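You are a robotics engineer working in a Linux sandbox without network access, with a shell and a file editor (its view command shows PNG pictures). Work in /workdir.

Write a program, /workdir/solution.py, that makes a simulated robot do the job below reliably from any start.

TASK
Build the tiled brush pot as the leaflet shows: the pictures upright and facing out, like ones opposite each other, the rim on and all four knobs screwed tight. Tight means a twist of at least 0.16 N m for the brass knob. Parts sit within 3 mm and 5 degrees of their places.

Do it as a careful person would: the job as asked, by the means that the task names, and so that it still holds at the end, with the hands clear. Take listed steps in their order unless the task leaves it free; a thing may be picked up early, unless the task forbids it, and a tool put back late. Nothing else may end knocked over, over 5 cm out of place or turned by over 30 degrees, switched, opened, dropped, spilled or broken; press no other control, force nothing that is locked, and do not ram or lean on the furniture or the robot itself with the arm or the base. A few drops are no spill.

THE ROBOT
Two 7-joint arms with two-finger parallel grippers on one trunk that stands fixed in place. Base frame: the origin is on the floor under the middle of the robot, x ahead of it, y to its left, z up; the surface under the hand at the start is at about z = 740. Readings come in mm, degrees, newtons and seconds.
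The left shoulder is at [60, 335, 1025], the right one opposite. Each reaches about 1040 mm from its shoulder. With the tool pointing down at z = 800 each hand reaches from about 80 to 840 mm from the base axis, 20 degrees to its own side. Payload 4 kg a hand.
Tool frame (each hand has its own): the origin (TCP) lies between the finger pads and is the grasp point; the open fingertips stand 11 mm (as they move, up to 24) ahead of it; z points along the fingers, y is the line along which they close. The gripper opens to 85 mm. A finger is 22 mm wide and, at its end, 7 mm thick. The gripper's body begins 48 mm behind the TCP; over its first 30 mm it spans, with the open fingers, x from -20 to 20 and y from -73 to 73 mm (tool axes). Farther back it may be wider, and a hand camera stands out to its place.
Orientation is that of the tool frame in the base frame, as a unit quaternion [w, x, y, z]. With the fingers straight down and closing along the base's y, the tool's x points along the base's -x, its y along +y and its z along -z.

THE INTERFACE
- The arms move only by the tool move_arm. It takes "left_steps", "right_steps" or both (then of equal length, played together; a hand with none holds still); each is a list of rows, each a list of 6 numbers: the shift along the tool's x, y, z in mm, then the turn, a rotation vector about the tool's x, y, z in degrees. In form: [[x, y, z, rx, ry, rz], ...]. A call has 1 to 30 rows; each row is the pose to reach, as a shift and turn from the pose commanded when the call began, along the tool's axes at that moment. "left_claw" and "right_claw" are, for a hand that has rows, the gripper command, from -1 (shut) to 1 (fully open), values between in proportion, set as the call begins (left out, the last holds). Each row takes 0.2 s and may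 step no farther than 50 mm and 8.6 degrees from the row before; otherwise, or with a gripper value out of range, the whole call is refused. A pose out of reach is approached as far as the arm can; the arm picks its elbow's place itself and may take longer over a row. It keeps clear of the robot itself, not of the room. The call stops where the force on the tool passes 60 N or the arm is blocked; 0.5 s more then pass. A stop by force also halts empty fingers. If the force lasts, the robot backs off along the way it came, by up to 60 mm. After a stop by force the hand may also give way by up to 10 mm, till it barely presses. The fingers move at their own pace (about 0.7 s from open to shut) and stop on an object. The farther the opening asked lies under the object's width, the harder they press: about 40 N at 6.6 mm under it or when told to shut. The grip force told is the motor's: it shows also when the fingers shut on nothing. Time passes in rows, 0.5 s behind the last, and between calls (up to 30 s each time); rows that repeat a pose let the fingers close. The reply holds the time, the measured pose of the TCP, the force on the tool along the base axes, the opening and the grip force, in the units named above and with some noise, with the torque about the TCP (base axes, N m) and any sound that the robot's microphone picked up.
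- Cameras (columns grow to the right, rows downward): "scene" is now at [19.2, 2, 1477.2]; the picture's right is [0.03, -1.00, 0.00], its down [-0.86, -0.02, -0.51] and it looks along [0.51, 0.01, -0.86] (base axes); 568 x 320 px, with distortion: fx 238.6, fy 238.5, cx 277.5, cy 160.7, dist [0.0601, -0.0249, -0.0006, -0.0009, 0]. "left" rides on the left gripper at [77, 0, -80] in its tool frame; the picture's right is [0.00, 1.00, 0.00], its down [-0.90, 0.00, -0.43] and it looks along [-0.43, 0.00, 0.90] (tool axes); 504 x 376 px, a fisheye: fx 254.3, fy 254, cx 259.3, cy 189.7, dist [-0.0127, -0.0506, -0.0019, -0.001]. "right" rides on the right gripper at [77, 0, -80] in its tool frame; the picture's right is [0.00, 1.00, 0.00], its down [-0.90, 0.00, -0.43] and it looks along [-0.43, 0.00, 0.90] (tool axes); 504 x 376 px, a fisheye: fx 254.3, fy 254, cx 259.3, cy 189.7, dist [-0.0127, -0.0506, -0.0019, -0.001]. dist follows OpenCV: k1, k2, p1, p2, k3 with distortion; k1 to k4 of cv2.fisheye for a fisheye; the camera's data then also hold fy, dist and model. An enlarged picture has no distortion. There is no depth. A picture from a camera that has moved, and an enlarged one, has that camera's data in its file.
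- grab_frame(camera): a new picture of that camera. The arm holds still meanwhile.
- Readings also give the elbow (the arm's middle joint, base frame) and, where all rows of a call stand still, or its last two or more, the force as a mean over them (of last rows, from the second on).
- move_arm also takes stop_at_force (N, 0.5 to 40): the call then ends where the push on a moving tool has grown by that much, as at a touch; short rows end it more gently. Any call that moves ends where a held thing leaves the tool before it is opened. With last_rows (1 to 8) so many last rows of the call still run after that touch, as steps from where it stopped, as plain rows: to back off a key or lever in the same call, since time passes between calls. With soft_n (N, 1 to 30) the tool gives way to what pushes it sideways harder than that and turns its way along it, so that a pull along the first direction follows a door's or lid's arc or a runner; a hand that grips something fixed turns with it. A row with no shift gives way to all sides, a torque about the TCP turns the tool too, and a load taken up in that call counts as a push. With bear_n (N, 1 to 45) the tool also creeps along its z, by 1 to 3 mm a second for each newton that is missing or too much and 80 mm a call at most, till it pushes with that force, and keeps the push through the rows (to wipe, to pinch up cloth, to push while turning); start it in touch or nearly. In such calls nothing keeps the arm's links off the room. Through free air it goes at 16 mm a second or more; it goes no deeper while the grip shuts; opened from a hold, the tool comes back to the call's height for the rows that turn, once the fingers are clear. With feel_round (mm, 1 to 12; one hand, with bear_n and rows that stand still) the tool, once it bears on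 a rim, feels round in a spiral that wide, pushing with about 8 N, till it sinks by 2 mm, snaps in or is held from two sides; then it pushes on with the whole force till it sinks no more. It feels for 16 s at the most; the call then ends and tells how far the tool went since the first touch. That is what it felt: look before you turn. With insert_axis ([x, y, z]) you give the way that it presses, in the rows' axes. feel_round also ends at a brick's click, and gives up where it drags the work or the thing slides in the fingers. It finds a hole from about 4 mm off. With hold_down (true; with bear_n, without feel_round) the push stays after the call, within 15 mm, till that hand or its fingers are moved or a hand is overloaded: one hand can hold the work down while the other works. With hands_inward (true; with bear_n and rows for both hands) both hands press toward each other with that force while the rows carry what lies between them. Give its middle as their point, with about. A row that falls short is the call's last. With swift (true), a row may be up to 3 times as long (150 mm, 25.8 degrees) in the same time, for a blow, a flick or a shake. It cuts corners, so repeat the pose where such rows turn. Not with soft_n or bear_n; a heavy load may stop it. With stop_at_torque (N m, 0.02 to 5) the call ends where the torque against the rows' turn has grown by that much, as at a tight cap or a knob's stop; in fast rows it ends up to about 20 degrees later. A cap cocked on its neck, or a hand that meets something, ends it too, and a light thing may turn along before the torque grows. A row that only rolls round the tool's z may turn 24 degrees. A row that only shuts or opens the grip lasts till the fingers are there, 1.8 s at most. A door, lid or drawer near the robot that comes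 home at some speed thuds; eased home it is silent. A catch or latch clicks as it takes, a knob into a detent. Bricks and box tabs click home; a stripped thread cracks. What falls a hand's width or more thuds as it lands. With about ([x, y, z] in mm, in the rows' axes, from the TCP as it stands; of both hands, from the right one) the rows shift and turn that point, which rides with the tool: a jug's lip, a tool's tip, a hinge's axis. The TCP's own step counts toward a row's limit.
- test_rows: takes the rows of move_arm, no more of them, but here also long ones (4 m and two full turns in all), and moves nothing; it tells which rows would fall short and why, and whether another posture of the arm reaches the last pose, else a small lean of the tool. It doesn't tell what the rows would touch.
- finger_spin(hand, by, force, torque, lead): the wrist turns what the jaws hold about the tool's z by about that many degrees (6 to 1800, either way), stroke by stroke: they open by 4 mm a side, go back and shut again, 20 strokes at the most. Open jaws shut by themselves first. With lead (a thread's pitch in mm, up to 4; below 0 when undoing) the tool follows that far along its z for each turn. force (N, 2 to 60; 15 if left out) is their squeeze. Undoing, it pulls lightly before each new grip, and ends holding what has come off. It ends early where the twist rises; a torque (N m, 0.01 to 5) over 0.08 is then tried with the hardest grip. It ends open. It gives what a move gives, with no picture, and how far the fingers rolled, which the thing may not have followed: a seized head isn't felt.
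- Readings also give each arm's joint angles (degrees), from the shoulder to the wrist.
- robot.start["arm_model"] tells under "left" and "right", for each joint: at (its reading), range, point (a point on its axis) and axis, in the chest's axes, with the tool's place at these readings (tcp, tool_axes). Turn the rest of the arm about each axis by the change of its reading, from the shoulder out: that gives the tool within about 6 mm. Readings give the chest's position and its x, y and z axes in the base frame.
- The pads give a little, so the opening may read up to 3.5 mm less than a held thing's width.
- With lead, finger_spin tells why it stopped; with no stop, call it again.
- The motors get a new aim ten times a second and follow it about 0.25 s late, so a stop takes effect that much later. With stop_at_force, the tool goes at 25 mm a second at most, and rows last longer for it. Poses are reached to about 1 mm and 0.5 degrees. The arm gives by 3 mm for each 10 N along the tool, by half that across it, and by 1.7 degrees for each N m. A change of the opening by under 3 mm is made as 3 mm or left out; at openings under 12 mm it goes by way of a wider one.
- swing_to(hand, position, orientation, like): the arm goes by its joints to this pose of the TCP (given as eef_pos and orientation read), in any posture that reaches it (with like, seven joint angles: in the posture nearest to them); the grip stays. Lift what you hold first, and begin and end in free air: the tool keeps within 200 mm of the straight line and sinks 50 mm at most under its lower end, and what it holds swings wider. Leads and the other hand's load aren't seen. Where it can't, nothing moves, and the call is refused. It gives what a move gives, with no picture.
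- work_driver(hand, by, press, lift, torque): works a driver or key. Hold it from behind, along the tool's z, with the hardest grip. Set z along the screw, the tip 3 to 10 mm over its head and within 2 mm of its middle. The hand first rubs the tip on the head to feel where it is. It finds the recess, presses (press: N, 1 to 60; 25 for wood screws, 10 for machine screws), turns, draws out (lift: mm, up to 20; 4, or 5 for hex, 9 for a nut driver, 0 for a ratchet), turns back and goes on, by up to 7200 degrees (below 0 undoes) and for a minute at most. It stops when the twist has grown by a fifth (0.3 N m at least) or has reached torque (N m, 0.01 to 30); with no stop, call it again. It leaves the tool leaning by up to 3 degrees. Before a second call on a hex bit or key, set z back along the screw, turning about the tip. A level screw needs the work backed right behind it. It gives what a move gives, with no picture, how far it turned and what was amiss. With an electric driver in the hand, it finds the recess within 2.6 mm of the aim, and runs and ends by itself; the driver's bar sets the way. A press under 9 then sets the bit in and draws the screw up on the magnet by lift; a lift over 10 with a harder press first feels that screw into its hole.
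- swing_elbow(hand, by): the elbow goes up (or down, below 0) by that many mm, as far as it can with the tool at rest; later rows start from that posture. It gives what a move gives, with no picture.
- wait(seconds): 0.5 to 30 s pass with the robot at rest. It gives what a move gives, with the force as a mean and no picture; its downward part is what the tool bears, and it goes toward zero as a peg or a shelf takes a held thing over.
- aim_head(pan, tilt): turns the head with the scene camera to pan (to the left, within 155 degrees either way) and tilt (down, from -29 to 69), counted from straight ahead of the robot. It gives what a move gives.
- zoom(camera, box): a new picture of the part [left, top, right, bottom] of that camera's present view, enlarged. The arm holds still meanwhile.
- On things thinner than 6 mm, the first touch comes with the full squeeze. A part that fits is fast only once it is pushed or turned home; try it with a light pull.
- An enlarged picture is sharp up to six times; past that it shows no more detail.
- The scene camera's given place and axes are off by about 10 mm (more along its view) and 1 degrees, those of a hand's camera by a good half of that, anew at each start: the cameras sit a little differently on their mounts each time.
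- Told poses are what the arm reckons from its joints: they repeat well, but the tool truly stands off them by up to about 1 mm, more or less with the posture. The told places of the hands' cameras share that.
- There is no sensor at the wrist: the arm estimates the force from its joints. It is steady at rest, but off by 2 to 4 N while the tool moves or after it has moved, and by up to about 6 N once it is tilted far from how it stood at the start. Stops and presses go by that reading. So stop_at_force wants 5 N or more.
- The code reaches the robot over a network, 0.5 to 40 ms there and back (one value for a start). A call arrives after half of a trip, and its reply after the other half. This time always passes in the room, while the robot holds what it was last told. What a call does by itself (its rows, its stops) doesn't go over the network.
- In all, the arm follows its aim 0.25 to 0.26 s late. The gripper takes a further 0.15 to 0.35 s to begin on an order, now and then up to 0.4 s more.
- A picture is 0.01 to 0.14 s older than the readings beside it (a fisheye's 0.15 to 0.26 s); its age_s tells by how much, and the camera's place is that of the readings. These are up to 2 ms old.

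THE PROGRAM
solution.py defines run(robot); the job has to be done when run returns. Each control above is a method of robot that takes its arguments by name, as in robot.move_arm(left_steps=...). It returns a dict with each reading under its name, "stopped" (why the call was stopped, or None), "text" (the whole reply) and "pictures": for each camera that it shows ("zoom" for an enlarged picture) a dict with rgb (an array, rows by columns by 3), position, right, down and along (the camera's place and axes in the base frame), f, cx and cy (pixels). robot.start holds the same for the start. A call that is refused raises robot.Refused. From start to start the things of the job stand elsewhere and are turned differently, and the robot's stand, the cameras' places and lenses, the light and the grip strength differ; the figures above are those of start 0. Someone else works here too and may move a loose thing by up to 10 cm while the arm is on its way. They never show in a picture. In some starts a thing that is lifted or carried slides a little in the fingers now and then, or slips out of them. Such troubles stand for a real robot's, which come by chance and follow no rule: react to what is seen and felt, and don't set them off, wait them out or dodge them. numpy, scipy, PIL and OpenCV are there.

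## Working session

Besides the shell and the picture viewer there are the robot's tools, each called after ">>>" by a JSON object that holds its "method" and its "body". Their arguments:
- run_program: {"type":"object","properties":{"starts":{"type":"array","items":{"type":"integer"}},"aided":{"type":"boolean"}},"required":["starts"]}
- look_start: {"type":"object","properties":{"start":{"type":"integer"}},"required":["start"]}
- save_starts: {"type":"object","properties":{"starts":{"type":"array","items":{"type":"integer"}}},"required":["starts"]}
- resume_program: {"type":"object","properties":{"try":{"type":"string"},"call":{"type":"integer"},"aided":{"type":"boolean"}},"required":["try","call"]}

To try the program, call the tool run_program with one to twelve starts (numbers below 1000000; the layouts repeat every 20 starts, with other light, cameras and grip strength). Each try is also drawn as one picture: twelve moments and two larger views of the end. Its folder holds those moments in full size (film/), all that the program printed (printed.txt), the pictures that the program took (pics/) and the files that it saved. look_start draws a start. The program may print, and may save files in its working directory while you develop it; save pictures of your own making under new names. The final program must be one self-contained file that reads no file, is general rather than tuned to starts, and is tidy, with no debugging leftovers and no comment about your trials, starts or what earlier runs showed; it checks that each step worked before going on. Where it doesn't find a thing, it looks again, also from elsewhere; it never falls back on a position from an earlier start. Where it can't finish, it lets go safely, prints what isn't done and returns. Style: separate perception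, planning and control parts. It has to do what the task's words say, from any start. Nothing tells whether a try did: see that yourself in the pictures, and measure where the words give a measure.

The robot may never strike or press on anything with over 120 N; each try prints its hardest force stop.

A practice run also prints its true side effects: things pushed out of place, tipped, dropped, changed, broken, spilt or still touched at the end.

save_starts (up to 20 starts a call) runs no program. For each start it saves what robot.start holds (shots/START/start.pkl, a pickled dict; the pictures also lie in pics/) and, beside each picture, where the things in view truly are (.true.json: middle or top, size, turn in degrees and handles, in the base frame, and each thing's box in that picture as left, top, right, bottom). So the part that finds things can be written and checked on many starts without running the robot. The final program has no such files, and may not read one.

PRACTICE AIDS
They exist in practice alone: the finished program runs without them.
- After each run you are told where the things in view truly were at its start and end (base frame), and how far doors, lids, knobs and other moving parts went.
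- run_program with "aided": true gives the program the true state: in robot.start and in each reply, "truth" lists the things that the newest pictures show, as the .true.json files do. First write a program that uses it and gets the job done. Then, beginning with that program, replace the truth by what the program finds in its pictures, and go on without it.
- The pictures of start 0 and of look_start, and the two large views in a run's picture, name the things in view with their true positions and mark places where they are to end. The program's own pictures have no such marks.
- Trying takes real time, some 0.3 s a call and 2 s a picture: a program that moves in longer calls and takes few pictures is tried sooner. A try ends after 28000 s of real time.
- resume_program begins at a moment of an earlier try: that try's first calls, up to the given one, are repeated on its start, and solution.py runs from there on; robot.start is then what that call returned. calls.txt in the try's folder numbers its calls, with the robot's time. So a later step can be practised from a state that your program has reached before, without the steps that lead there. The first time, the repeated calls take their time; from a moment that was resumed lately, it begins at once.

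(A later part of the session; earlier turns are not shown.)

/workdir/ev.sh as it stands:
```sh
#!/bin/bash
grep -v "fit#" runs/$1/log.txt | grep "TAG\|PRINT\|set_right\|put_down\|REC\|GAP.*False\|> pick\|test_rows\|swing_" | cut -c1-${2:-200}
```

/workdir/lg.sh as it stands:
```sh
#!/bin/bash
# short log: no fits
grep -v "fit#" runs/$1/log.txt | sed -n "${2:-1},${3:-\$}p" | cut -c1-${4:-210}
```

```bash
cd /workdir; for s in 41 50; do echo == $s; ./ev.sh 028_start$s 170; done; ./lg.sh 028_start50 | tail -32 | cut -c1-230
```

```text
== 41
[3|7]       swing_ r 0 {} [ 419.7 -539.7 1084.9] F [-0.7  0.6 -1.3] w 85.1 g 0.0 j [-36  14  -8  82   2  83 138] Mz 0.0  
[57|94] > pick ('right', 'knob', array([ 529.2, -539.5,  739.8]), 0, 'tilt', 0)
[73|134] TAG drop knob [729.8 184.2 804. ]
[75|137] PRINT dropped
[101|180] REC knob None [713.5  91.4 750.4] tilt 88 [36, 37, 38] | truth ('brass knob', [712.0, 92.0, 750.0], 88, 78.0)
[101|180] > set_right knob None [713.5  91.4 750.4] tilt 88
[103|188] < set_right False
[103|188] PRINT no way
[120|210] > set_right knob None [713.5  91.4 750.4] tilt 88
[122|222]       swing_ r 0 {} [ 419.9 -539.7 1084.9] F [ 0.4 -0.6 -0.9] w 38.4 g 0.0 j [-36  14  -7  82   2  83 138] Mz -0.18  
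[122|222] < set_right False
[122|222] PRINT no way
[139|243] > set_right knob None [713.5  91.4 750.4] tilt 88
[140|252] < set_right False
[140|252] PRINT no way
[140|252] PRINT FAILED knob
== 50
[60|97] > pick ('right', 'knob', array([ 604.3, -519.6,  739.2]), 0, 'tilt', 0)
[72|118] TAG drop knob [600.4 -86.9 830.8]
[74|120] PRINT dropped
[102|176] REC knob None [ 645.1 -176.2  750.1] tilt 1 [36, 37, 38] | truth ('brass knob', [646.0, -176.0, 750.0], 180, -11.0)
[102|176] PRINT RECOVERED knob
[102|176] > pick ('right', 'tile', array([ 473.3, -198.5,  752.3]), 1, 'tilt', 0)
[114|197] TAG drop tile [ 498.5 -459.5  875.3]
[116|200] PRINT dropped
[150|261] REC None [51, 52, 53] | truth ('tall fish tile', [473.0, -198.0, 802.0], 0, -104.0)
[156|270] REC None [54, 55, 56] | truth ('tall fish tile', [473.0, -198.0, 802.0], 0, -104.0)
[162|285] REC tile None [490.8  60.4 751.2] tilt 93 [57, 58, 59] | truth ('tall fish tile', [473.0, -198.0, 802.0], 0, -104.0)
[162|285] > set_right tile None [490.8  60.4 751.2] tilt 93
[164|292] < set_right False
[164|292] PRINT no way
[181|315] > set_right tile None [490.8  60.4 751.2] tilt 93
[182|324] < set_right False
[182|324] PRINT no way
[199|347] > set_right tile None [490.8  60.4 751.2] tilt 93
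[201|359]       swing_ r 0 {} [ 419.5 -540.5 1085.1] F [-0.3 -0.8 -1.3] w 30.1 g 0.0 j [-36  14  -7  82   1  83 138] Mz -0.01  
[202|359]    ! test_rows ['every row is in reach']
[204|367] PRINT the left arm did not arrive: out of reach
[204|367] PRINT FAILED tile
[182|324] PRINT no way
[182|324] > take_stock 
[183|327]       move_a l 9 {} [ 484.4  408.1 1085.3] F [ 0.  -0.5  0.4] w 85.1 g 0.0 j [-23  17 -18  78   5  84 155] Mz -0.01  
[185|329]       move_a l 8 {} [ 654.4  359.2 1085.2] F [ 0.  -0.9 -0.6] w 85.1 g 0.0 j [ -8  43 -18  35  12 101 155] Mz -0.03  
[187|332]       move_a l 10 {} [ 634.4   89.  1084.7] F [-0.4 -0.6 -0.3] w 85.1 g 0.0 j [ 19  52 -20  18  17 110 156] Mz -0.06  
[189|334]       move_a l 7 {} [ 474.8   89.  1084.9] F [-0.8 -1.3 -0.9] w 85.1 g 0.0 j [ 13  25 -27  69  11  87 151] Mz 0.08  
[191|337]       move_a l 12 {} [ 419.9  540.2 1084.1] F [-0.1 -1.3 -1.8] w 85.1 g 0.0 j [-30  14   0  82   0  83 140] Mz 0.02  
[192|340]       move_a r 10 {} [ 485.2 -352.5 1084. ] F [-1.1  0.5  0.3] w 30.1 g 0.0 j [ 16  16  27  81  -7  83 168] Mz 0.12  
[194|342]       move_a r 8 {} [ 654.2 -300.8 1084.5] F [-1.5  0.  -1.4] w 30.1 g 0.0 j [  9  43  23  36 -16 102 167] Mz 0.08  
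[196|345]       move_a r 10 {} [ 636.   -31.3 1085.5] F [-0.5 -0.4 -0.9] w 30.1 g 0.0 j [ 31  47  17  28 -13  98 164] Mz 0.12  
[198|347]       move_a r 7 {} [ 474.   -31.  1085.7] F [ 0.   0.9 -1.3] w 30.1 g 0.0 j [ 45  28  18  62  -9  90 167] Mz 0.08  
[199|347] > inspect 
[199|347] < inspect 
[199|347] > inspect 
[199|347] < inspect 
[199|347] > search ('post', 0)
[199|347] < search 
[199|347] > search ('tile', 0)
[199|347] < search 
[199|347] > search ('rim', 0)
[199|347] < search 
[199|347] > search ('knob', 0)
[199|347] < search 
[199|347] < take_stock 
[199|347] > set_right tile None [490.8  60.4 751.2] tilt 93
[200|356]       move_a r 14 {} [ 419.4 -540.4 1085.8] F [ 0.5 -0.2 -1.8] w 30.1 g 0.0 j [  5  17  51  83 -13  85 155] Mz 0.13  
[201|359]       swing_ r 0 {} [ 419.5 -540.5 1085.1] F [-0.3 -0.8 -1.3] w 30.1 g 0.0 j [-36  14  -7  82   1  83 138] Mz -0.01  
[202|359]    ! test_rows ['every row is in reach']
[203|364]       move_a l 17 {} [ 516.7   62.5 1084.4] F [ 1.1  0.5 -0.4] w 85.1 g 0.0 j [ 35  28   7  61  -1  87 -33] Mz -0.01  
[204|367]       move_a l 14 {} [525.3  55.6 839.6] F [-3.7  4.8 35.4] w 85.7 g 1.0 j [ 31  38   3  92  -5  41 -30] Mz -0.21  
[204|367] PRINT the left arm did not arrive: out of reach
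[204|367] PRINT FAILED tile
```

```bash
cd /workdir && for s in 45 56; do echo == $s; ./ev.sh 028_start$s 150 | grep -v test_rows; done; ./lg.sh 028_start56 | tail -22 | cut -c1-230
```

```text
== 45
[61|105] > pick ('right', 'knob', array([ 446.6, -509.3,  739.5]), 3, 'tilt', 0)
[73|130] TAG drop knob [553.2 118.5 830.5]
[75|133] PRINT dropped
[86|155]       swing_ r 0 {} [ 420.3 -540.1 1085.1] F [-1.3  0.3 -0.8] w 38.1 g 0.0 j [-36  14  -7  82   1  83 138] Mz -0.18  
[102|182] REC knob None [672.6  49.8 748.8] tilt 1 [36, 37, 38] | truth ('brass knob', [673.0, 50.0, 749.0], 0, 177.0)
[102|182] PRINT RECOVERED knob
[102|182] > pick ('right', 'tile', array([ 549.5, -304.2,  752.7]), 1, 'tilt', 0)
[116|218] TAG drop tile [541.3 143.6 859.6]
[118|220] PRINT dropped
[151|289] REC tile fish [472.5 168.  750.1] tilt 90 [51, 52, 53] | truth ('tall fish tile', [475.0, 169.0, 750.0], 90, 96.0)
[151|289] > set_right tile fish [472.5 168.  750.1] tilt 90
[161|314] > put_down 
[182|343] REC tile fish [604.1 400.6 789.9] tilt 0 [57, 58, 59] | truth ('tall fish tile', [604.0, 400.0, 790.0], 0, -174.0)
[182|343] < put_down 
[182|343] < set_right True
[182|343] PRINT RECOVERED tile
[182|343] > pick ('right', 'knob', array([ 666.6, -457.1,  739.6]), 3, 'tilt', 0)
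[197|377] TAG drop knob [557.4 122.  821. ]
[199|380] PRINT dropped
[224|422] REC None [70, 71, 72] | truth ('brass knob', [451.0, 189.0, 751.0], 47, -55.0)
[230|434] REC knob None [449.8 188.8 751. ] tilt 47 [73, 74, 75] | truth ('brass knob', [451.0, 189.0, 751.0], 47, -55.0)
[230|434] > set_right knob None [449.8 188.8 751. ] tilt 47
[241|460] > put_down 
[261|488] REC knob None [662.3 289.8 749.5] tilt 3 [79, 80, 81] | truth ('brass knob', [662.0, 289.0, 749.0], 0, -17.0)
[261|488] < put_down 
[261|488] < set_right True
[261|488] PRINT RECOVERED knob
[261|488] > pick ('right', 'post', array([557.5,  -2.6, 751.7]), 1, 'tilt', 0)
[276|524] TAG drop post [575.7 115.8 864.5]
[278|526] PRINT dropped
[308|580] REC post None [498.2 106.5 752.4] tilt 90 [94, 95, 96] | truth ('grooved post', [498.0, 106.0, 752.0], 90, 104.0)
[308|580] > set_right post None [498.2 106.5 752.4] tilt 90
[319|604] > put_down 
[339|633] REC post None [547.1 179.4 751.7] tilt 90 [100, 101, 102] | truth ('grooved post', [547.0, 179.0, 752.0], 90, 117.0)
[339|633] < put_down 
[339|633] < set_right True
[339|633] > set_right post None [547.1 179.4 751.7] tilt 90
[349|659] > put_down 
[369|688] REC post None [545.7 180.2 792.5] tilt 0 [106, 107, 108] | truth ('grooved post', [546.0, 180.0, 792.0], 0, -168.0)
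[369|688] < put_down 
[369|688] < set_right True
[369|688] PRINT RECOVERED post
[369|688] > pick ('right', 'knob', array([ 550.5, -479.4,  739.6]), 1, 'tilt', 0)
[383|718] TAG drop knob [ 441.9 -473.5  807.1]
[385|720] PRINT dropped
[415|788] REC knob None [ 417.9 -431.2  749.9] tilt 88 [119, 120, 121] | truth ('brass knob', [419.0, -432.0, 750.0], 88, 45.0)
[415|788] > set_right knob None [ 417.9 -431.2  749.9] tilt 88
[427|820] > put_down 
[441|847]       swing_ r 0 {} [ 420.4 -539.4 1085.4] F [-2.4 -0.6  1.8] w 31.2 g 0.0 j [-36  14  -8  82   2  83 138] Mz -0.14  
[450|864] REC knob None [ 430.  -479.8  748.9] tilt 1 [125, 126, 127] | truth ('brass knob', [431.0, -480.0, 749.0], 0, 163.0)
[450|864] < put_down 
[450|864] < set_right True
[450|864] PRINT RECOVERED knob
[450|864] > pick ('right', 'tile', array([ 611.5, -303.1,  752.8]), 1, 'tilt', 0)
[460|882] TAG drop tile [ 730.3 -503.8  882.4]
[462|885] PRINT dropped
[498|947] REC None [142, 143, 144] | truth ('tall flower tile', [488.0, -305.0, 802.0], 0, -89.0)
[504|959] REC None [145, 146, 147] | truth ('tall flower tile', [488.0, -305.0, 802.0], 0, -89.0)
[512|978] REC tile None [ 701.2 -576.2  743.2] tilt 89 [148, 149, 150] | truth ('tall flower tile', [702.0, -576.0, 743.0], 90, -68.0)
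[512|978] > set_right tile None [ 701.2 -576.2  743.2] tilt 89
[524|1003] > put_down 
[545|1035] REC tile flower [ 720.1 -479.2  789.9] tilt 0 [154, 155, 156] | truth ('tall flower tile', [721.0, -479.0, 790.0], 0, 18.0)
[545|1035] < put_down 
[545|1035] < set_right True
[545|1035] PRINT RECOVERED tile
== 56
[61|106] > pick ('left', 'knob', array([278.7, -62.4, 739.8]), 2, 'tilt', 0)
[76|142] TAG drop knob [612.7 409.3 827.5]
[78|144] PRINT dropped
[80|157]       swing_ l 0 {} [ 419.8  539.9 1085.1] F [-0.3 -0.8 -0.7] w 37.6 g 0.0 j [-35  14  -7  82   1  82 138] Mz -0.08  
[105|199] REC knob None [666.6 498.8 750. ] tilt 179 [36, 37, 38] | truth ('brass knob', [667.0, 499.0, 749.0], 180, 171.0)
[105|199] > set_right knob None [666.6 498.8 750. ] tilt 179
[116|227] > put_down 
[136|258] REC knob None [607.8 398.2 750.5] tilt 88 [42, 43, 44] | truth ('brass knob', [608.0, 398.0, 750.0], 88, 137.0)
[136|258] < put_down 
[136|258] < set_right True
[136|258] > set_right knob None [607.8 398.2 750.5] tilt 88
[147|282] > put_down 
[168|311] REC knob None [604.2 399.6 749.2] tilt 1 [48, 49, 50] | truth ('brass knob', [604.0, 400.0, 749.0], 0, 117.0)
[168|311] < put_down 
[168|311] < set_right True
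[168|311] PRINT RECOVERED knob
[168|311] > pick ('right', 'tile', array([ 393. , -252.2,  752.4]), 2, 'tilt', 0)
[183|345] TAG drop tile [ 509.1 -416.5  858.3]
[185|348] PRINT dropped
[222|424] REC None [63, 64, 65] | truth ('tall flower tile', [554.0, -159.0, 802.0], 0, -60.0)
[228|434] REC None [66, 67, 68] | truth ('tall flower tile', [554.0, -159.0, 802.0], 0, -60.0)
[237|456] REC tile fish [ 551.8 -402.1  789.7] tilt 0 [69, 70, 71] | truth ('tall fish tile', [551.0, -402.0, 790.0], 0, 20.0)
[237|456] PRINT RECOVERED tile
[237|456] > pick ('left', 'knob', array([ 299.5, -139.8,  739.5]), 2, 'tilt', 0)
[252|490] TAG drop knob [603.1 280.1 835.2]
[254|492] PRINT dropped
[285|553] REC knob None [642.8 223.7 751.4] tilt 126 [82, 83, 84] | truth ('brass knob', [641.0, 225.0, 750.0], 126, -113.0)
[285|553] > set_right knob None [642.8 223.7 751.4] tilt 126
[296|578] > put_down 
[317|607] REC knob None [661.6 290.7 751. ] tilt 88 [88, 89, 90] | truth ('brass knob', [661.0, 291.0, 750.0], 88, -48.0)
[317|607] < put_down 
[317|607] < set_right True
[317|607] > set_right knob None [661.6 290.7 751. ] tilt 88
[327|631] > put_down 
[348|659] REC knob None [661.8 289.2 748.6] tilt 1 [94, 95, 96] | truth ('brass knob', [662.0, 290.0, 749.0], 0, 13.0)
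[348|659] < put_down 
[348|659] < set_right True
[348|659] PRINT RECOVERED knob
[348|659] > pick ('left', 'post', array([488.7, 233.3, 752.5]), 1, 'tilt', 0)
[360|684] TAG drop post [ 431.4 -511.6  877. ]
[362|687] PRINT dropped
[373|708]       swing_ l 0 {} [ 420.3  539.9 1085. ] F [-1.1 -0.8 -1.8] w 46.4 g 0.0 j [-37  14  -8  82   2  83 138] Mz -0.18  
[394|750] REC None [109, 110, 111] | truth ('grooved post', [426.0, 243.0, 804.0], 0, -97.0)
[403|770] REC None [112, 113, 114] | truth ('grooved post', [426.0, 243.0, 804.0], 0, -97.0)
[422|808] REC None [119, 120, 121] | truth ('grooved post', [426.0, 243.0, 804.0], 0, -97.0)
[430|822] REC None [122, 123, 124] | truth ('grooved post', [426.0, 243.0, 804.0], 0, -97.0)
[441|844] REC None [125, 126, 127] | truth ('grooved post', [426.0, 243.0, 804.0], 0, -97.0)
[443|851] PRINT the left arm did not arrive: out of reach
[444|852] PRINT the left arm did not arrive: out of reach
[445|853] PRINT the left arm did not arrive: out of reach
[445|853] PRINT FAILED post
[433|832]       move_a r 15 {} [ 419.9 -539.8 1084.8] F [-0.2  1.1 -1.4] w 29.9 g 0.0 j [-29  14   1  82   0  83 140] Mz -0.12  
[434|835]       move_a l 10 {} [ 682.   392.3 1084.4] F [-1.3 -2.1 -0.7] w 46.4 g 0.0 j [ -5  52   2  17  -2 110  51] Mz -0.04  
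[435|838]       move_a l 9 {} [682.8 391.7 940.2] F [-1.2 -0.7 -1.2] w 46.4 g 0.0 j [-5 48  1 51 -1 79 51] Mz 0.03  
[437|840]       move_a l 6 {} [732.6 485.5 940.1] F [-1.9 -0.6 -1. ] w 46.4 g 0.0 j [-15  48   3  53 -11  65  36] Mz -0.04  
[438|841]       move_a l 3 {} [734.1 484.6 921.6] F [ 0.  -0.6 -0.5] w 46.4 g 0.0 j [-15  48   3  56 -12  62  36] Mz -0.02  
[440|844]       move_a l 9 {} [807.3 267.9 921.8] F [-0.9 -1.2 -0.2] w 46.4 g 0.0 j [ 8 58 11 36 -9 71 -1] Mz 0.03  
[441|844] REC None [125, 126, 127] | truth ('grooved post', [426.0, 243.0, 804.0], 0, -97.0)
[441|844] < examine False
[441|844] > examine post None [ 148.3 -411.1  749.7] tilt 89
[442|846]       move_a l 4 {} [ 797.   269.  1029.8] F [-1.3 -0.4 -1.2] w 46.4 g 0.0 j [ 6 58 11 16 -9 90 -3] Mz -0.04  
[443|851]       move_a l 24 {} [ 129.8 -252.1 1027.2] F [-1.8 -0.1 -1.7] w 46.4 g 0.0 j [ 77  40 -14  53   9  86   7] Mz 0.03  
[443|851]    ! move_arm ['left hand out of reach, approached as far as the arm can: row 22 (row 22: the arm would meet the other arm; short by 20.0 mm and 2.0 degrees)']
[443|851] PRINT the left arm did not arrive: out of reach
[443|851] > take_stock 
[444|852]       move_a l 3 {} [ 130.1 -251.8 1029.8] F [-2.1 -0.5 -2.4] w 46.4 g 0.0 j [ 77  39 -14  52   9  86   7] Mz -0.06  
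[444|852]    ! move_arm ['left hand out of reach, approached as far as the arm can: row 1 (row 1: the arm would meet the other arm; short by 13.0 mm and 0.0 degrees)']
[444|852] PRINT the left arm did not arrive: out of reach
[444|852] > take_stock 
[445|853]       move_a l 3 {} [ 130.1 -251.8 1029.6] F [-2.1 -0.6 -2.4] w 46.4 g 0.0 j [ 77  40 -14  52   9  86   7] Mz -0.06  
[445|853]    ! move_arm ['left hand out of reach, approached as far as the arm can: row 1 (row 1: the arm would meet the other arm; short by 14.0 mm and 0.0 degrees)']
[445|853] PRINT the left arm did not arrive: out of reach
[445|853] PRINT FAILED post
```

```bash
cd /workdir && ls && wc -l src/*.py && cat build.py
```

```text
armdev.py
base_lib.py
build.py
dev.py
dump.py
ed.py
ev.sh
lay.py
lg.sh
log.txt
main.py
meas.py
mont.py
pics
probe009.py
pv.py
runs
shots
solution.py
src
src_014
src_016
start0
sv.py
t0.py
t1.py
t10.py
t11.py
t12.py
t13.py
t14.py
t15.py
t16.py
t17.py
t18.py
t19.py
t2.py
t20.py
t21.py
t22.py
t23.py
t24.py
t25.py
t26.py
t27.py
t28.py
t29.py
t3.py
t30.py
t31.py
t32.py
t33.py
t4.py
t5.py
t6.py
t7.py
t8.py
t9.py
tab.py
v
    51 src/arm0.py
   243 src/control.py
    92 src/debug.py
   287 src/edges.py
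    26 src/exp1.py
    43 src/exp2.py
    11 src/exp3.py
    33 src/exp4.py
    34 src/exp5.py
   107 src/geometry.py
   561 src/job.py
   308 src/parts.py
   339 src/planning.py
   142 src/regrip.py
   240 src/strays.py
   161 src/survey.py
  2678 total
import sys,os
mods=['head','geometry','parts','edges','survey','strays','planning','regrip','control','job']+sys.argv[1:]
open('/workdir/solution.py','w').write(''.join(open(f'/workdir/src/{m}.py').read() for m in mods if os.path.exists(f'/workdir/src/{m}.py')))
```

```bash
cd /workdir && cat src/job.py
```

```text
# ======================================================================================
# The job, 1: keeping track of the table
# ======================================================================================

KIT = {'post': 4, 'tile': 4, 'rim': 1, 'knob': 4}
HOLDERS = {'stand': 'post', 'rack': 'tile'}
SURVEY_BOX = [110, 0, 410, 270]


class Bench:
    """The two arms and what they have seen of the table."""

    def __init__(self, robot):
        link = Link(robot)
        self.arms = {hand: Arm(link, hand) for hand in SIDES}
        self.calibrated = set()
        self.active = None
        self.surveys = 0
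        self.base = None
        self.mounted = {}  # by kind and place; posed in the frame of the pot's base
        self.fixtures, self.loose = [], []
        self.leads = []  # parts as they were last seen, before they went missing

    @property
    def pot(self):
        if self.base is None:
            return []
        return [self.base, *(part.at(self.base.pose @ part.pose) for part in self.mounted.values())]

    def surroundings(self, without=None):
        return [part for part in self.fixtures + self.loose if part is not without]

    def things(self, without=None):
        return self.surroundings(without) + self.pot

    def missing(self, kind):
        """How many parts of a kind are neither in the pot, nor in a hand, nor seen on the table."""
        known = [*self.mounted.values(), *self.loose, *(arm.load for arm in self.arms.values() if arm.load)]
        return KIT[kind] - sum(part.kind == kind for part in known)

    def free_places(self, kind):
        return [place for place in range(KIT[kind]) if (kind, place) not in self.mounted]

    def go(self, arm, goal, still=2):
        """Move one arm through free air, with the other one out of the way."""
        for other in self.arms.values():
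            if not other.load and (other is not arm or other.is_contorted):
                self.park(other)
        self.active = arm.hand
        arm.travel(goal, Solids(self.things()), still)

    def park(self, arm):
        goal = rest_pose(arm.hand)
        if arm.is_contorted:
            arm.glide(within_reach(arm.hand, at_height(arm.pose, CRUISE_Z)))
            arm.swing(goal)
        if arm.miss(goal)[0] > 10:
            arm.travel(goal, Solids(self.things()), still=0)
            if arm.is_askew:
                arm.swing(goal)

    def survey(self, arm, tools):
        views = []
        for tool in tools:
            self.go(arm, tool)
            views.append(arm.snap(SURVEY_BOX, arm.occluders()))
        return views

    def take_stock(self):
        """Look over the whole table, see what is still where it was, and search for the rest."""
        attempt, self.surveys = self.surveys, self.surveys + 1
        views = {hand: self.survey(self.arms[hand], survey_poses(hand, attempt))
                 for hand in sorted(SIDES, key=lambda hand: hand != self.active)}
        every_view = sum(views.values(), [])
        self.find_pot(every_view)
        self.find_fixtures(every_view)
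        for hand in reversed(views):
            if hand not in self.calibrated:
                self.calibrate(self.arms[hand], views[hand])
        for holder in self.fixtures:
            if holder.kind in HOLDERS:
                holder.pose = fitted(holder, every_view, ON_TABLE, self.things(without=holder))[1].pose
        for part in list(self.loose):
            if fitted(part, every_view, NEARLY, self.things(without=part))[0] < 0.2:
                self.lose_track_of(part)
        if attempt == 0:
            for kind in ('rim', 'knob'):
                self.loose += self.lying_flat(kind, every_view)
        for holder in self.fixtures:
            if holder.kind in HOLDERS:
                self.inspect(holder, HOLDERS[holder.kind])
        for kind in KIT:
            self.search(kind, every_view)

    def find_pot(self, views):
        if self.mounted and self.follow_pot(views):
            return
        base = TableMap(views).take('base')
        if base is None:
            raise Mishap('the base of the pot is not to be seen')
        quarters = round((yaw_of(self.base.pose) - yaw_of(base.pose)) / 90) if self.base else 0
        self.base = base.at(base.pose @ upright(0, 0, 0, 90 * quarters))
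        if len(self.calibrated) == len(self.arms):
            self.follow_pot(views)

    def follow_pot(self, views):
        """Bring the pot's place up to date; tells whether the views show it near where it was."""
        whole = match_near_first(self.pot, views, (UNMOVED, ON_TABLE), self.surroundings())
        base, *mounted = (part.at(whole.motion @ part.pose) for part in self.pot)
        alone = match([base], views, UNMOVED, self.surroundings() + mounted)
        if not whole.found and (whole.support < 0.12 or alone.support < 0.28):
            return False
        self.base.pose = alone.motion @ base.pose if alone.found else base.pose
        return True

    def find_fixtures(self, views):
        """The holders and the leaflet; one that the table's map does not show is taken to be where it was."""
        table = TableMap(views).without([self.base])
        found = {part.kind: part for part in self.fixtures}
        for kind in HOLDERS:
            known = found.get(kind)
            if known and match([known], views, UNMOVED, self.things(without=known)).found:
                table.without([known])
            else:
                found[kind] = table.take(kind) or known
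        table.take('rim')
        found['leaflet'] = table.take_leaflet() or found.get('leaflet')
        self.fixtures = list(filter(None, found.values()))

    def calibrate(self, arm, earlier_views):
        """Learn how the hand's camera sits on its mount, by viewing the base from all round."""
        views = []
        for tool in circling_poses(arm.hand, self.base):
            self.go(arm, tool)
            views.append(arm.look_at([self.base], 18))
        result = calibration(views, self.base, self.surroundings())
        if result is None:
            raise Mishap('the views of the base do not agree')
        arm.lens.error, self.base.pose = result
        self.calibrated.add(arm.hand)
        for view in earlier_views:
            view.camera = view.camera @ arm.lens.error

    def lying_flat(self, kind, views):
        """The rim or the knobs that the table's map shows besides the known things, as if they were upright."""
        table = TableMap(views, self.things()).without(self.things())
        rims = [table.take('rim')] if self.missing('rim') else []
        parts = {'rim': rims, 'knob': table.take_knobs(self.missing('knob'))}.get(kind, [])
        return [fitted(part, views, ON_TABLE, self.things())[1] for part in parts if part]

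    def inspect(self, holder, kind):
        """Find out what stands in a holder, looking from its near end and, if need be, from its far end."""
        row = [Part(kind, holder.pose @ upright(0, y, HOLDER_TOP)) for y in HOLDER_PLACES]
        for eye in sorted(transform(holder.pose, [(0, -150, 330), (0, 150, 330)]), key=lambda eye: eye[0]):
            unknown = [place for place in row if all(flat_distance(place.pose, part.pose) > 15 for part in self.loose)]
            if not unknown or not self.missing(kind):
                return
            arm, tool = viewpoint(self.arms.values(), eye, np.concatenate([place.corners for place in unknown]), self.active)[1]
            self.go(arm, tool)
            for place in unknown:
                if self.missing(kind):
                    others = [holder, *(other for other in row if other is not place)]
                    self.loose += filter(None, [identify(place, arm.look_at([place], 8), others)])

    def lose_track_of(self, part):
        self.loose = [other for other in self.loose if other is not part]
        self.leads = [part, *self.leads[:3]]

    def search(self, kind, views):
        """Find the missing parts of a kind: where they were last seen, in the pot, or wherever they have fallen."""
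        leads = [part for part in self.leads if part.kind == kind]

        def round_last_place():
            arm = min(self.arms.values(), key=lambda arm: np.linalg.norm(leads[0].middle - shoulder(arm.hand)))
            closer = self.survey(arm, glancing_poses(arm.hand, leads[0].middle))
            return guess_strays(kind, closer + views[::2], self.things()) + leads

        sources = [lambda: still_there(leads, views, self.things()),
                   lambda: guess_seated(kind, self.free_places(kind), self.base, views, self.things()),
                   lambda: guess_strays(kind, views, self.things())[:4] + self.lying_flat(kind, views),
                   lambda: round_last_place()[:5] if leads else []]
        for source in sources:
            for guess in source() if self.missing(kind) else ():
                if self.missing(kind) and not self.is_known(guess):
                    self.examine(guess)

    def is_known(self, part):
        known = self.loose + self.pot[1:]
        alike = [other.middle for other in known if other.kind == part.kind]
        return Solids(known).clearance(part.middle[None]) < 0 or any(np.linalg.norm(part.middle - one) < 14 for one in alike)

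    def examine(self, guess):
        """Look closely from several sides and take note of the part that is there; tells whether there is one."""
        views = []
        for arm, tool in close_viewpoints(self.arms.values(), guess, self.active, self.things()):
            self.go(arm, tool)
            views.append(arm.look_at([guess], 15))
        part = recognise(guess, views, self.things())
        if part is None or self.is_known(part):
            return False
        place, seat = seat_of(part, self.base) or (None, None)
        if place in self.free_places(part.kind) and (part.picture or part.kind != 'tile'):
            self.mounted[part.kind, place] = part.at(seat)
        else:
            self.loose.append(part)
        return True


# ======================================================================================
# The job, 2: building the pot
# ======================================================================================

TOUCH = 6.0
SEATED = {'post': 2.2, 'tile': 9.0, 'rim': 6.0, 'knob': 2.2}  # how near its seat a part has to come to rest
SUNK = {'post': 7.0, 'tile': 7.0, 'rim': 7.0, 'knob': 3.0}
NUDGES = [(0, 0, 0), (1.2, 0, 0), (-1.2, 0, 0), (0, 1.2, 1), (0, -1.2, -1)]  # along the tool's x and y, and in yaw
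THREAD = 360 * (ROD_TIP - KNOB_SINK - RIM_SEAT - RIM_HEIGHT)  # degrees that take a knob down to the rim, at 1 mm pitch
FREE_TURNING = 6 * STROKE  # a knob surely runs freely this far
SNUG = 0.2  # N m
LAST_TWIST = 12.0  # degrees past snug; this leaves about twice the twist that is asked for
HOLD_DOWN = 12.0  # N
MOST_STEPS = 90
MOST_SETBACKS = 6


@dataclass
class Screwing:
    """How far a knob has come on its rod."""
    turned: float = 0.0
    run_down: bool = False
    snug: bool = False
    tight: bool = False


class Builder:
    def __init__(self, robot):
        self.bench = Bench(robot)
        self.knobs = [Screwing() for _ in range(4)]
        self.setbacks = 0  # since the pot last grew
        self.random = np.random.default_rng(0)

    def whim(self):
        """A little chance in the costs of plans, so that one that has failed is not tried over and over."""
        return self.random.uniform(0, 2.0 * max(self.setbacks - 1, 0))

    def steps_left(self):
        """What the leaflet still asks for, in its order: each entry is a kind, a picture and the places open to it."""
        mounted, free = self.bench.mounted, self.bench.free_places
        fish_sides = {(place + (part.picture == 'flower')) % 2 for (_, place), part in mounted.items() if part.picture} or {0, 1}
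        steps = [('post', None, free('post')),
                 ('tile', 'fish', [place for place in free('tile') if place % 2 in fish_sides]),
                 ('tile', 'flower', [place for place in free('tile') if place % 2 not in fish_sides or len(fish_sides) == 2]),
                 ('rim', None, free('rim')),
                 ('twist', None, [place for place in range(4) if ('knob', place) in mounted and not self.knobs[place].tight]),
                 ('knob', None, free('knob'))]
        return [step for step in steps if step[2]]

    def build(self):
        """Work through the steps, looking anew after each mishap, till they are done or nothing helps."""
        in_doubt = True
        for _ in range(MOST_STEPS):
            if not self.steps_left() or self.setbacks > MOST_SETBACKS:
                return
            try:
                if in_doubt:
                    self.free_hands()
                    self.bench.take_stock()
                    in_doubt = False
                else:
                    self.do_step(*self.steps_left()[0])
            except Mishap as mishap:
                print(f'Looking again: {mishap}.')
                self.setbacks += 1
                in_doubt = True

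    def free_hands(self):
        """Put down what is held, and take the fingers off whatever else they are on."""
        for arm in self.bench.arms.values():
            if arm.load:
                self.put_down(arm)
            elif arm.lost:
                self.bench.lose_track_of(arm.lost)
            if arm.reading('grip_force') > 5:
                arm.set_opening(arm.opening + FINGER_ROOM)
            arm.lost = None

    def do_step(self, kind, picture, places):
        bench = self.bench
        if kind == 'twist':
            self.screw(places[0])
            return
        parts = [part for part in bench.loose if part.kind == kind and part.picture in (picture, None)]
        if not parts:
            raise Mishap(f'no {picture or kind} part is to be seen')
        ready = [part for part in parts if tilt_of(part.pose) < 5 and part.picture == picture]
        if any(self.set_right(part) for part in parts if part not in ready):
            return
        in_the_way = [part for part in ready if flat_distance(part.pose, bench.base.pose) < 85]
        if not any(self.bring(some, places) for some in (in_the_way, ready) if some):
            raise Mishap(f'no {kind} can be brought to the pot')

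    def bring(self, parts, places):
        """Mount one of the upright parts, or else move one to a better spot; tells whether there is a way to."""
        bench = self.bench
        plans = [plan_transfer(parts, place, bench.base, bench.things(), bench.active, self.whim) for place in places]
        plans = [plan for plan in plans if plan[1]]
        if not plans:
            return any(self.set_right(part) for part in parts)
        transfer = max(plans, key=lambda plan: plan[0])[1]
        if self.pick(transfer):
            self.mount(bench.arms[transfer.hand], transfer.place, transfer.seat)
        return True

    def pick(self, transfer):
        """Take a part; tells False if a close look shows it so different that the plan must be made anew."""
        bench, arm, part = self.bench, self.bench.arms[transfer.hand], transfer.part
        handling = HANDLING[part.kind]
        arm.set_opening(handling.opening)
        bench.go(arm, raised(part.pose @ transfer.grasp, handling.look_from))
        seen = locate(part, arm.look_at([part], 12), bench.things(without=part))
        if seen is None:
            bench.lose_track_of(part)
            raise Mishap(f'the {part.kind} is not where it was')
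        turned, part.pose = abs(yaw_of(inverse(part.pose) @ seen)) > 20, seen
        goal = part.pose @ transfer.grasp
        if turned or np.isinf(strain(arm.hand, goal)):
            return False
        arm.glide(raised(goal, handling.look_from - 15))
        bench.lose_track_of(part)
        arm.take(part, transfer.grasp, handling.width)
        arm.glide(raised(arm.pose, handling.lift), step=12.0, still=2)
        arm.check_load()
        return True

    def hover(self, arm, seat):
        """The tool's pose that holds its load well above a seat."""
        return raised(self.bench.base.pose @ seat @ inverse(arm.load.pose), HANDLING[arm.load.kind].hover)

    def carry_low(self, arm, seat):
        """Bring the held part near the pot at a height from which a fall does no harm."""
        beside = pose_beside_pot(arm, self.hover(arm, seat), self.bench.base, Solids(self.bench.things()))
        if beside is not None:
            self.bench.go(arm, beside, still=0)

    def sight(self, arm, seat):
        """Go near the seat and look at the pot and at the held part."""
        bench = self.bench
        for _ in range(3):
            bench.go(arm, sighting_pose(arm, self.hover(arm, seat), bench.base))
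            if bench.follow_pot([arm.look_at(bench.pot, 10)]):
                arm.check_load()
                return
            bench.find_pot(bench.survey(arm, glancing_poses(arm.hand, arm.pose[:3, 3])))
        raise Mishap('the pot is not to be made out')

    def mount(self, arm, place, seat):
        """Put the held part in its seat, let go and see that it is there."""
        bench, part = self.bench, arm.load
        handling = HANDLING[part.kind]
        self.carry_low(arm, seat)
        for nudges in (NUDGES[:1], NUDGES):
            self.sight(arm, seat)
            hover = self.hover(arm, seat)
            arm.glide(hover)
            if self.lower(arm, bench.base.pose @ seat, nudges):
                break
            arm.glide(hover, step=12.0)
        else:
            raise Mishap(f'the {part.kind} does not go into its seat')
        arm.release(handling.opening)
        placed = part.at(bench.base.pose @ seat)
        if part.kind == 'knob':
            self.knobs[place] = Screwing()
        else:
            arm.glide(raised(arm.pose, handling.look_from), still=2)
            clearness, seen = fitted(placed, [arm.look_at([placed], 10)], IN_HOLDER, bench.things())
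            if clearness < 0.25 or seat_of(seen, bench.base) is None:
                self.find_again(placed)
                return
        bench.mounted[part.kind, place] = part.at(seat)
        arm.lost, self.setbacks = None, 0

    def find_again(self, part):
        if not self.bench.examine(part):
            raise Mishap(f'the {part.kind} is not where it was put')

    @staticmethod
    def lower(arm, seat, nudges):
        """Lower the held part into a seat, trying a little aside where it catches; tells whether it got home."""
        kind = arm.load.kind
        handling = HANDLING[kind]
        height = handling.entry + 3
        for x, y, yaw in nudges:
            aside = turn([0, 0, tool_yaw(arm.pose)]) @ (-x, y, 0)
            aim = shifted(seat, aside) @ upright(0, 0, 0, yaw * (kind != 'knob'))
            if not Builder.descend(arm, aim, height):
                arm.glide(raised(aim, handling.hover) @ inverse(arm.load.pose), step=12.0)
                return False
            gap = arm.carried()[0].pose[2, 3] - seat[2, 3]
            if gap > SEATED[kind]:
                arm.check_load()
                gap = arm.carried()[0].pose[2, 3] - seat[2, 3]
            if gap < SEATED[kind]:
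                return gap > -SUNK[kind]
            height = handling.entry + 3 if gap > handling.entry - 15 and kind == 'tile' else gap + 4
            arm.glide(raised(arm.pose, height - gap + 1), step=10.0)
        return False

    @staticmethod
    def descend(arm, seat, height):
        """Take the held part from a height over a seat down to its first touch; tells whether there was one."""
        goal, foot = seat @ inverse(arm.load.pose), arm.load.pose[:3, 3]
        if arm.load.kind == 'tile' and height > HANDLING['tile'].entry:
            over, dipped, pushed, level, entered = groove_entry(arm.hand, arm.load, seat)
            arm.home_in(over, foot)
            if arm.feel_to(dipped, TOUCH, 2.0):
                return True
            arm.glide(pushed, step=2.0)
            arm.glide(level, step=2.0)
            stages = [(entered, 2.0)]
        else:
            arm.home_in(raised(goal, height), foot)
            stages = [(raised(goal, height - 10), 2.0)] if height > 10 else []
        if height > 21:
            stages.append((raised(goal, 10), 5.0))
        return any(arm.feel_to(tool, TOUCH, step) for tool, step in [*stages, (raised(goal, -8), 2.0)])

    def set_right(self, part):
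        """Take a part from where it is and put it down so that it is easier to use; tells whether there is a way to."""
        bench = self.bench
        for arm in bench.arms.values():
            bench.park(arm)
        for plan in itertools.islice(plan_regrips(part, bench.things(without=part), self.whim), 20):
            arm, pick, put = bench.arms[plan.hand], part.pose @ plan.grasp, plan.rest @ plan.grasp
            ready = backed(pick, APPROACH)
            if arm.can_reach([at_height(ready, CRUISE_Z), ready, pick, raised(pick, 100), raised(put, 100), put]):
                break
        else:
            return False
        arm.set_opening(plan.width + FINGER_ROOM)
        bench.go(arm, ready)
        bench.lose_track_of(part)
        clearness, part = fitted(part, [arm.look_at([part], 12)], NEARLY, bench.things())
        if clearness < 0.2:
            raise Mishap(f'the {part.kind} is not where it was')
        arm.glide(backed(part.pose @ plan.grasp, APPROACH - 10))
        arm.take(part, plan.grasp, plan.width)
        arm.glide(raised(arm.pose, 20), step=8.0, still=2)
        self.put_down(arm)
        return True

    def put_down(self, arm):
        """Stand or lay the held part on a free spot, and look how it has come to rest."""
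        bench, opening = self.bench, arm.opening + FINGER_ROOM
        arm.check_load()
        rests = plan_rests(arm.hand, arm.pose, arm.load, round(arm.opening), free_spots(bench.things()), Solids(bench.things()))
        for _, rest in itertools.islice(rests, 20):
            put = rest @ inverse(arm.load.pose)
            if arm.can_reach([raised(arm.pose, 100), raised(put, 100), put]):
                break
        else:
            rest = rest_as_held(arm.hand, arm.carried()[0], free_spots(bench.things()))
        bench.go(arm, raised(rest @ inverse(arm.load.pose), 40))
        seen = arm.check_load()
        put = rest @ inverse(arm.load.pose)
        arm.glide(raised(put, 10 if seen else 40), step=10.0)
        arm.feel_to(raised(put, -10), TOUCH, 2.0)
        arm.glide(raised(arm.pose, 0.5))
        arm.release(opening)
        arm.glide(backed(arm.pose, APPROACH), step=10.0)
        bench.loose.append(arm.lost)
        bench.go(arm, within_reach(arm.hand, tool_pose(at_height(arm.pose, 980)[:3, 3], tool_yaw(arm.pose))))
        part, arm.lost = arm.lost, None
        bench.lose_track_of(part)
        self.find_again(part)

    def screw(self, place):
        """Take a knob one stage further: down its rod, on till it is snug, or through its last twist."""
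        arm, start, end, pot_has_turned = self.reach_knob(place)
        knob = self.knobs[place]
        if not knob.run_down:
            self.run_down(arm, knob, start, end)
        elif not knob.snug and not (pot_has_turned and knob.turned > THREAD):
            self.spin_down(arm, knob)
        else:
            arm.grip_flats()
            if abs(arm.opening - HANDLING['knob'].width) > 2:
                raise Mishap('the fingers did not shut on the knob')
            arm.twist(LAST_TWIST, HOLD_DOWN)
            knob.tight, self.setbacks = True, 0
        arm.set_opening(HANDLING['knob'].opening)
        arm.glide(raised(arm.pose, HANDLING['knob'].look_from))

    def reach_knob(self, place):
        """Look at a knob on its rod and set the open fingers beside it.

        Gives the arm, the ends of its stroke, and whether the pot has turned since it was last seen.
        """
        bench, handling = self.bench, HANDLING['knob']
        held = bench.mounted['knob', place]
        held.pose = at_height(held.pose, ROD_TIP - KNOB_SINK - min(self.knobs[place].turned, THREAD) / 360)
        arm, (start, _) = plan_screwing(bench.arms.values(), held.at(bench.base.pose @ held.pose), bench.active)
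        arm.set_opening(handling.opening)
        bench.go(arm, raised(start, handling.look_from))
        before = bench.base.pose
        if not bench.follow_pot([arm.look_at(bench.pot, 10)]):
            raise Mishap('the pot is not where it was')
        knob = held.at(bench.base.pose @ held.pose)
        if locate(knob, arm.look_at([knob], 10), (), (ON_ROD,)) is None:
            del bench.mounted['knob', place]
            bench.lose_track_of(knob)
            raise Mishap('the knob is not on its rod')
        start, end = screwing_poses(arm.hand, knob)
        arm.glide(raised(start, 15))
        arm.home_in(start, np.zeros(3))
        return arm, start, end, difference(before, bench.base.pose)[1] > 4

    @staticmethod
    def run_down(arm, knob, start, end):
        """Long strokes of the wrist, for as long as the knob is sure to turn freely."""
        before = knob.turned
        while not knob.run_down:
            arm.set_opening(0)
            goal, left, stalls = raised(end, (before - knob.turned - STROKE) / 360), STROKE, 0
            while left > 20 and stalls < 2:
                yaw = arm.yaw
                arm.roll(goal, -left, stop_at_torque=0.3)
                left -= yaw - arm.yaw
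                knob.turned += yaw - arm.yaw
                stalls = stalls + 1 if yaw - arm.yaw < 15 else 0
            knob.run_down = stalls == 2 or knob.turned > FREE_TURNING - 60
            arm.set_opening(HANDLING['knob'].opening)
            if not knob.run_down:
                arm.roll(raised(start, (before - knob.turned) / 360), STROKE - left)
                arm.home_in(raised(start, (before - knob.turned) / 360), np.zeros(3))

    @staticmethod
    def spin_down(arm, knob):
        """Short strokes, shorter still towards the rim, till the twist has risen in several of them running."""
        if knob.turned > THREAD + 4 * 360:
            raise Mishap('the knob does not come tight')
        risen, far_enough = 0, max(THREAD + 30, knob.turned + 30)
        while risen or knob.turned < far_enough:
            rolled, reached = arm.spin(120 if knob.turned < THREAD - 270 and not risen else 15, SNUG)
            knob.turned += rolled if reached else max(rolled, 5)
            risen = risen + 1 if reached else 0
            if risen == (2 if knob.turned > THREAD - 100 else 4):
                knob.snug = True
                return


def run(robot):
    builder = Builder(robot)
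    builder.build()
    for finish in (builder.free_hands, *(functools.partial(builder.bench.park, arm) for arm in builder.bench.arms.values())):
        with contextlib.suppress(Mishap):
            finish()
    for kind, picture, places in builder.steps_left():
        print(f'Not done: {len(places)} x {picture or ""} {"tightening" if kind == "twist" else kind}.')
```

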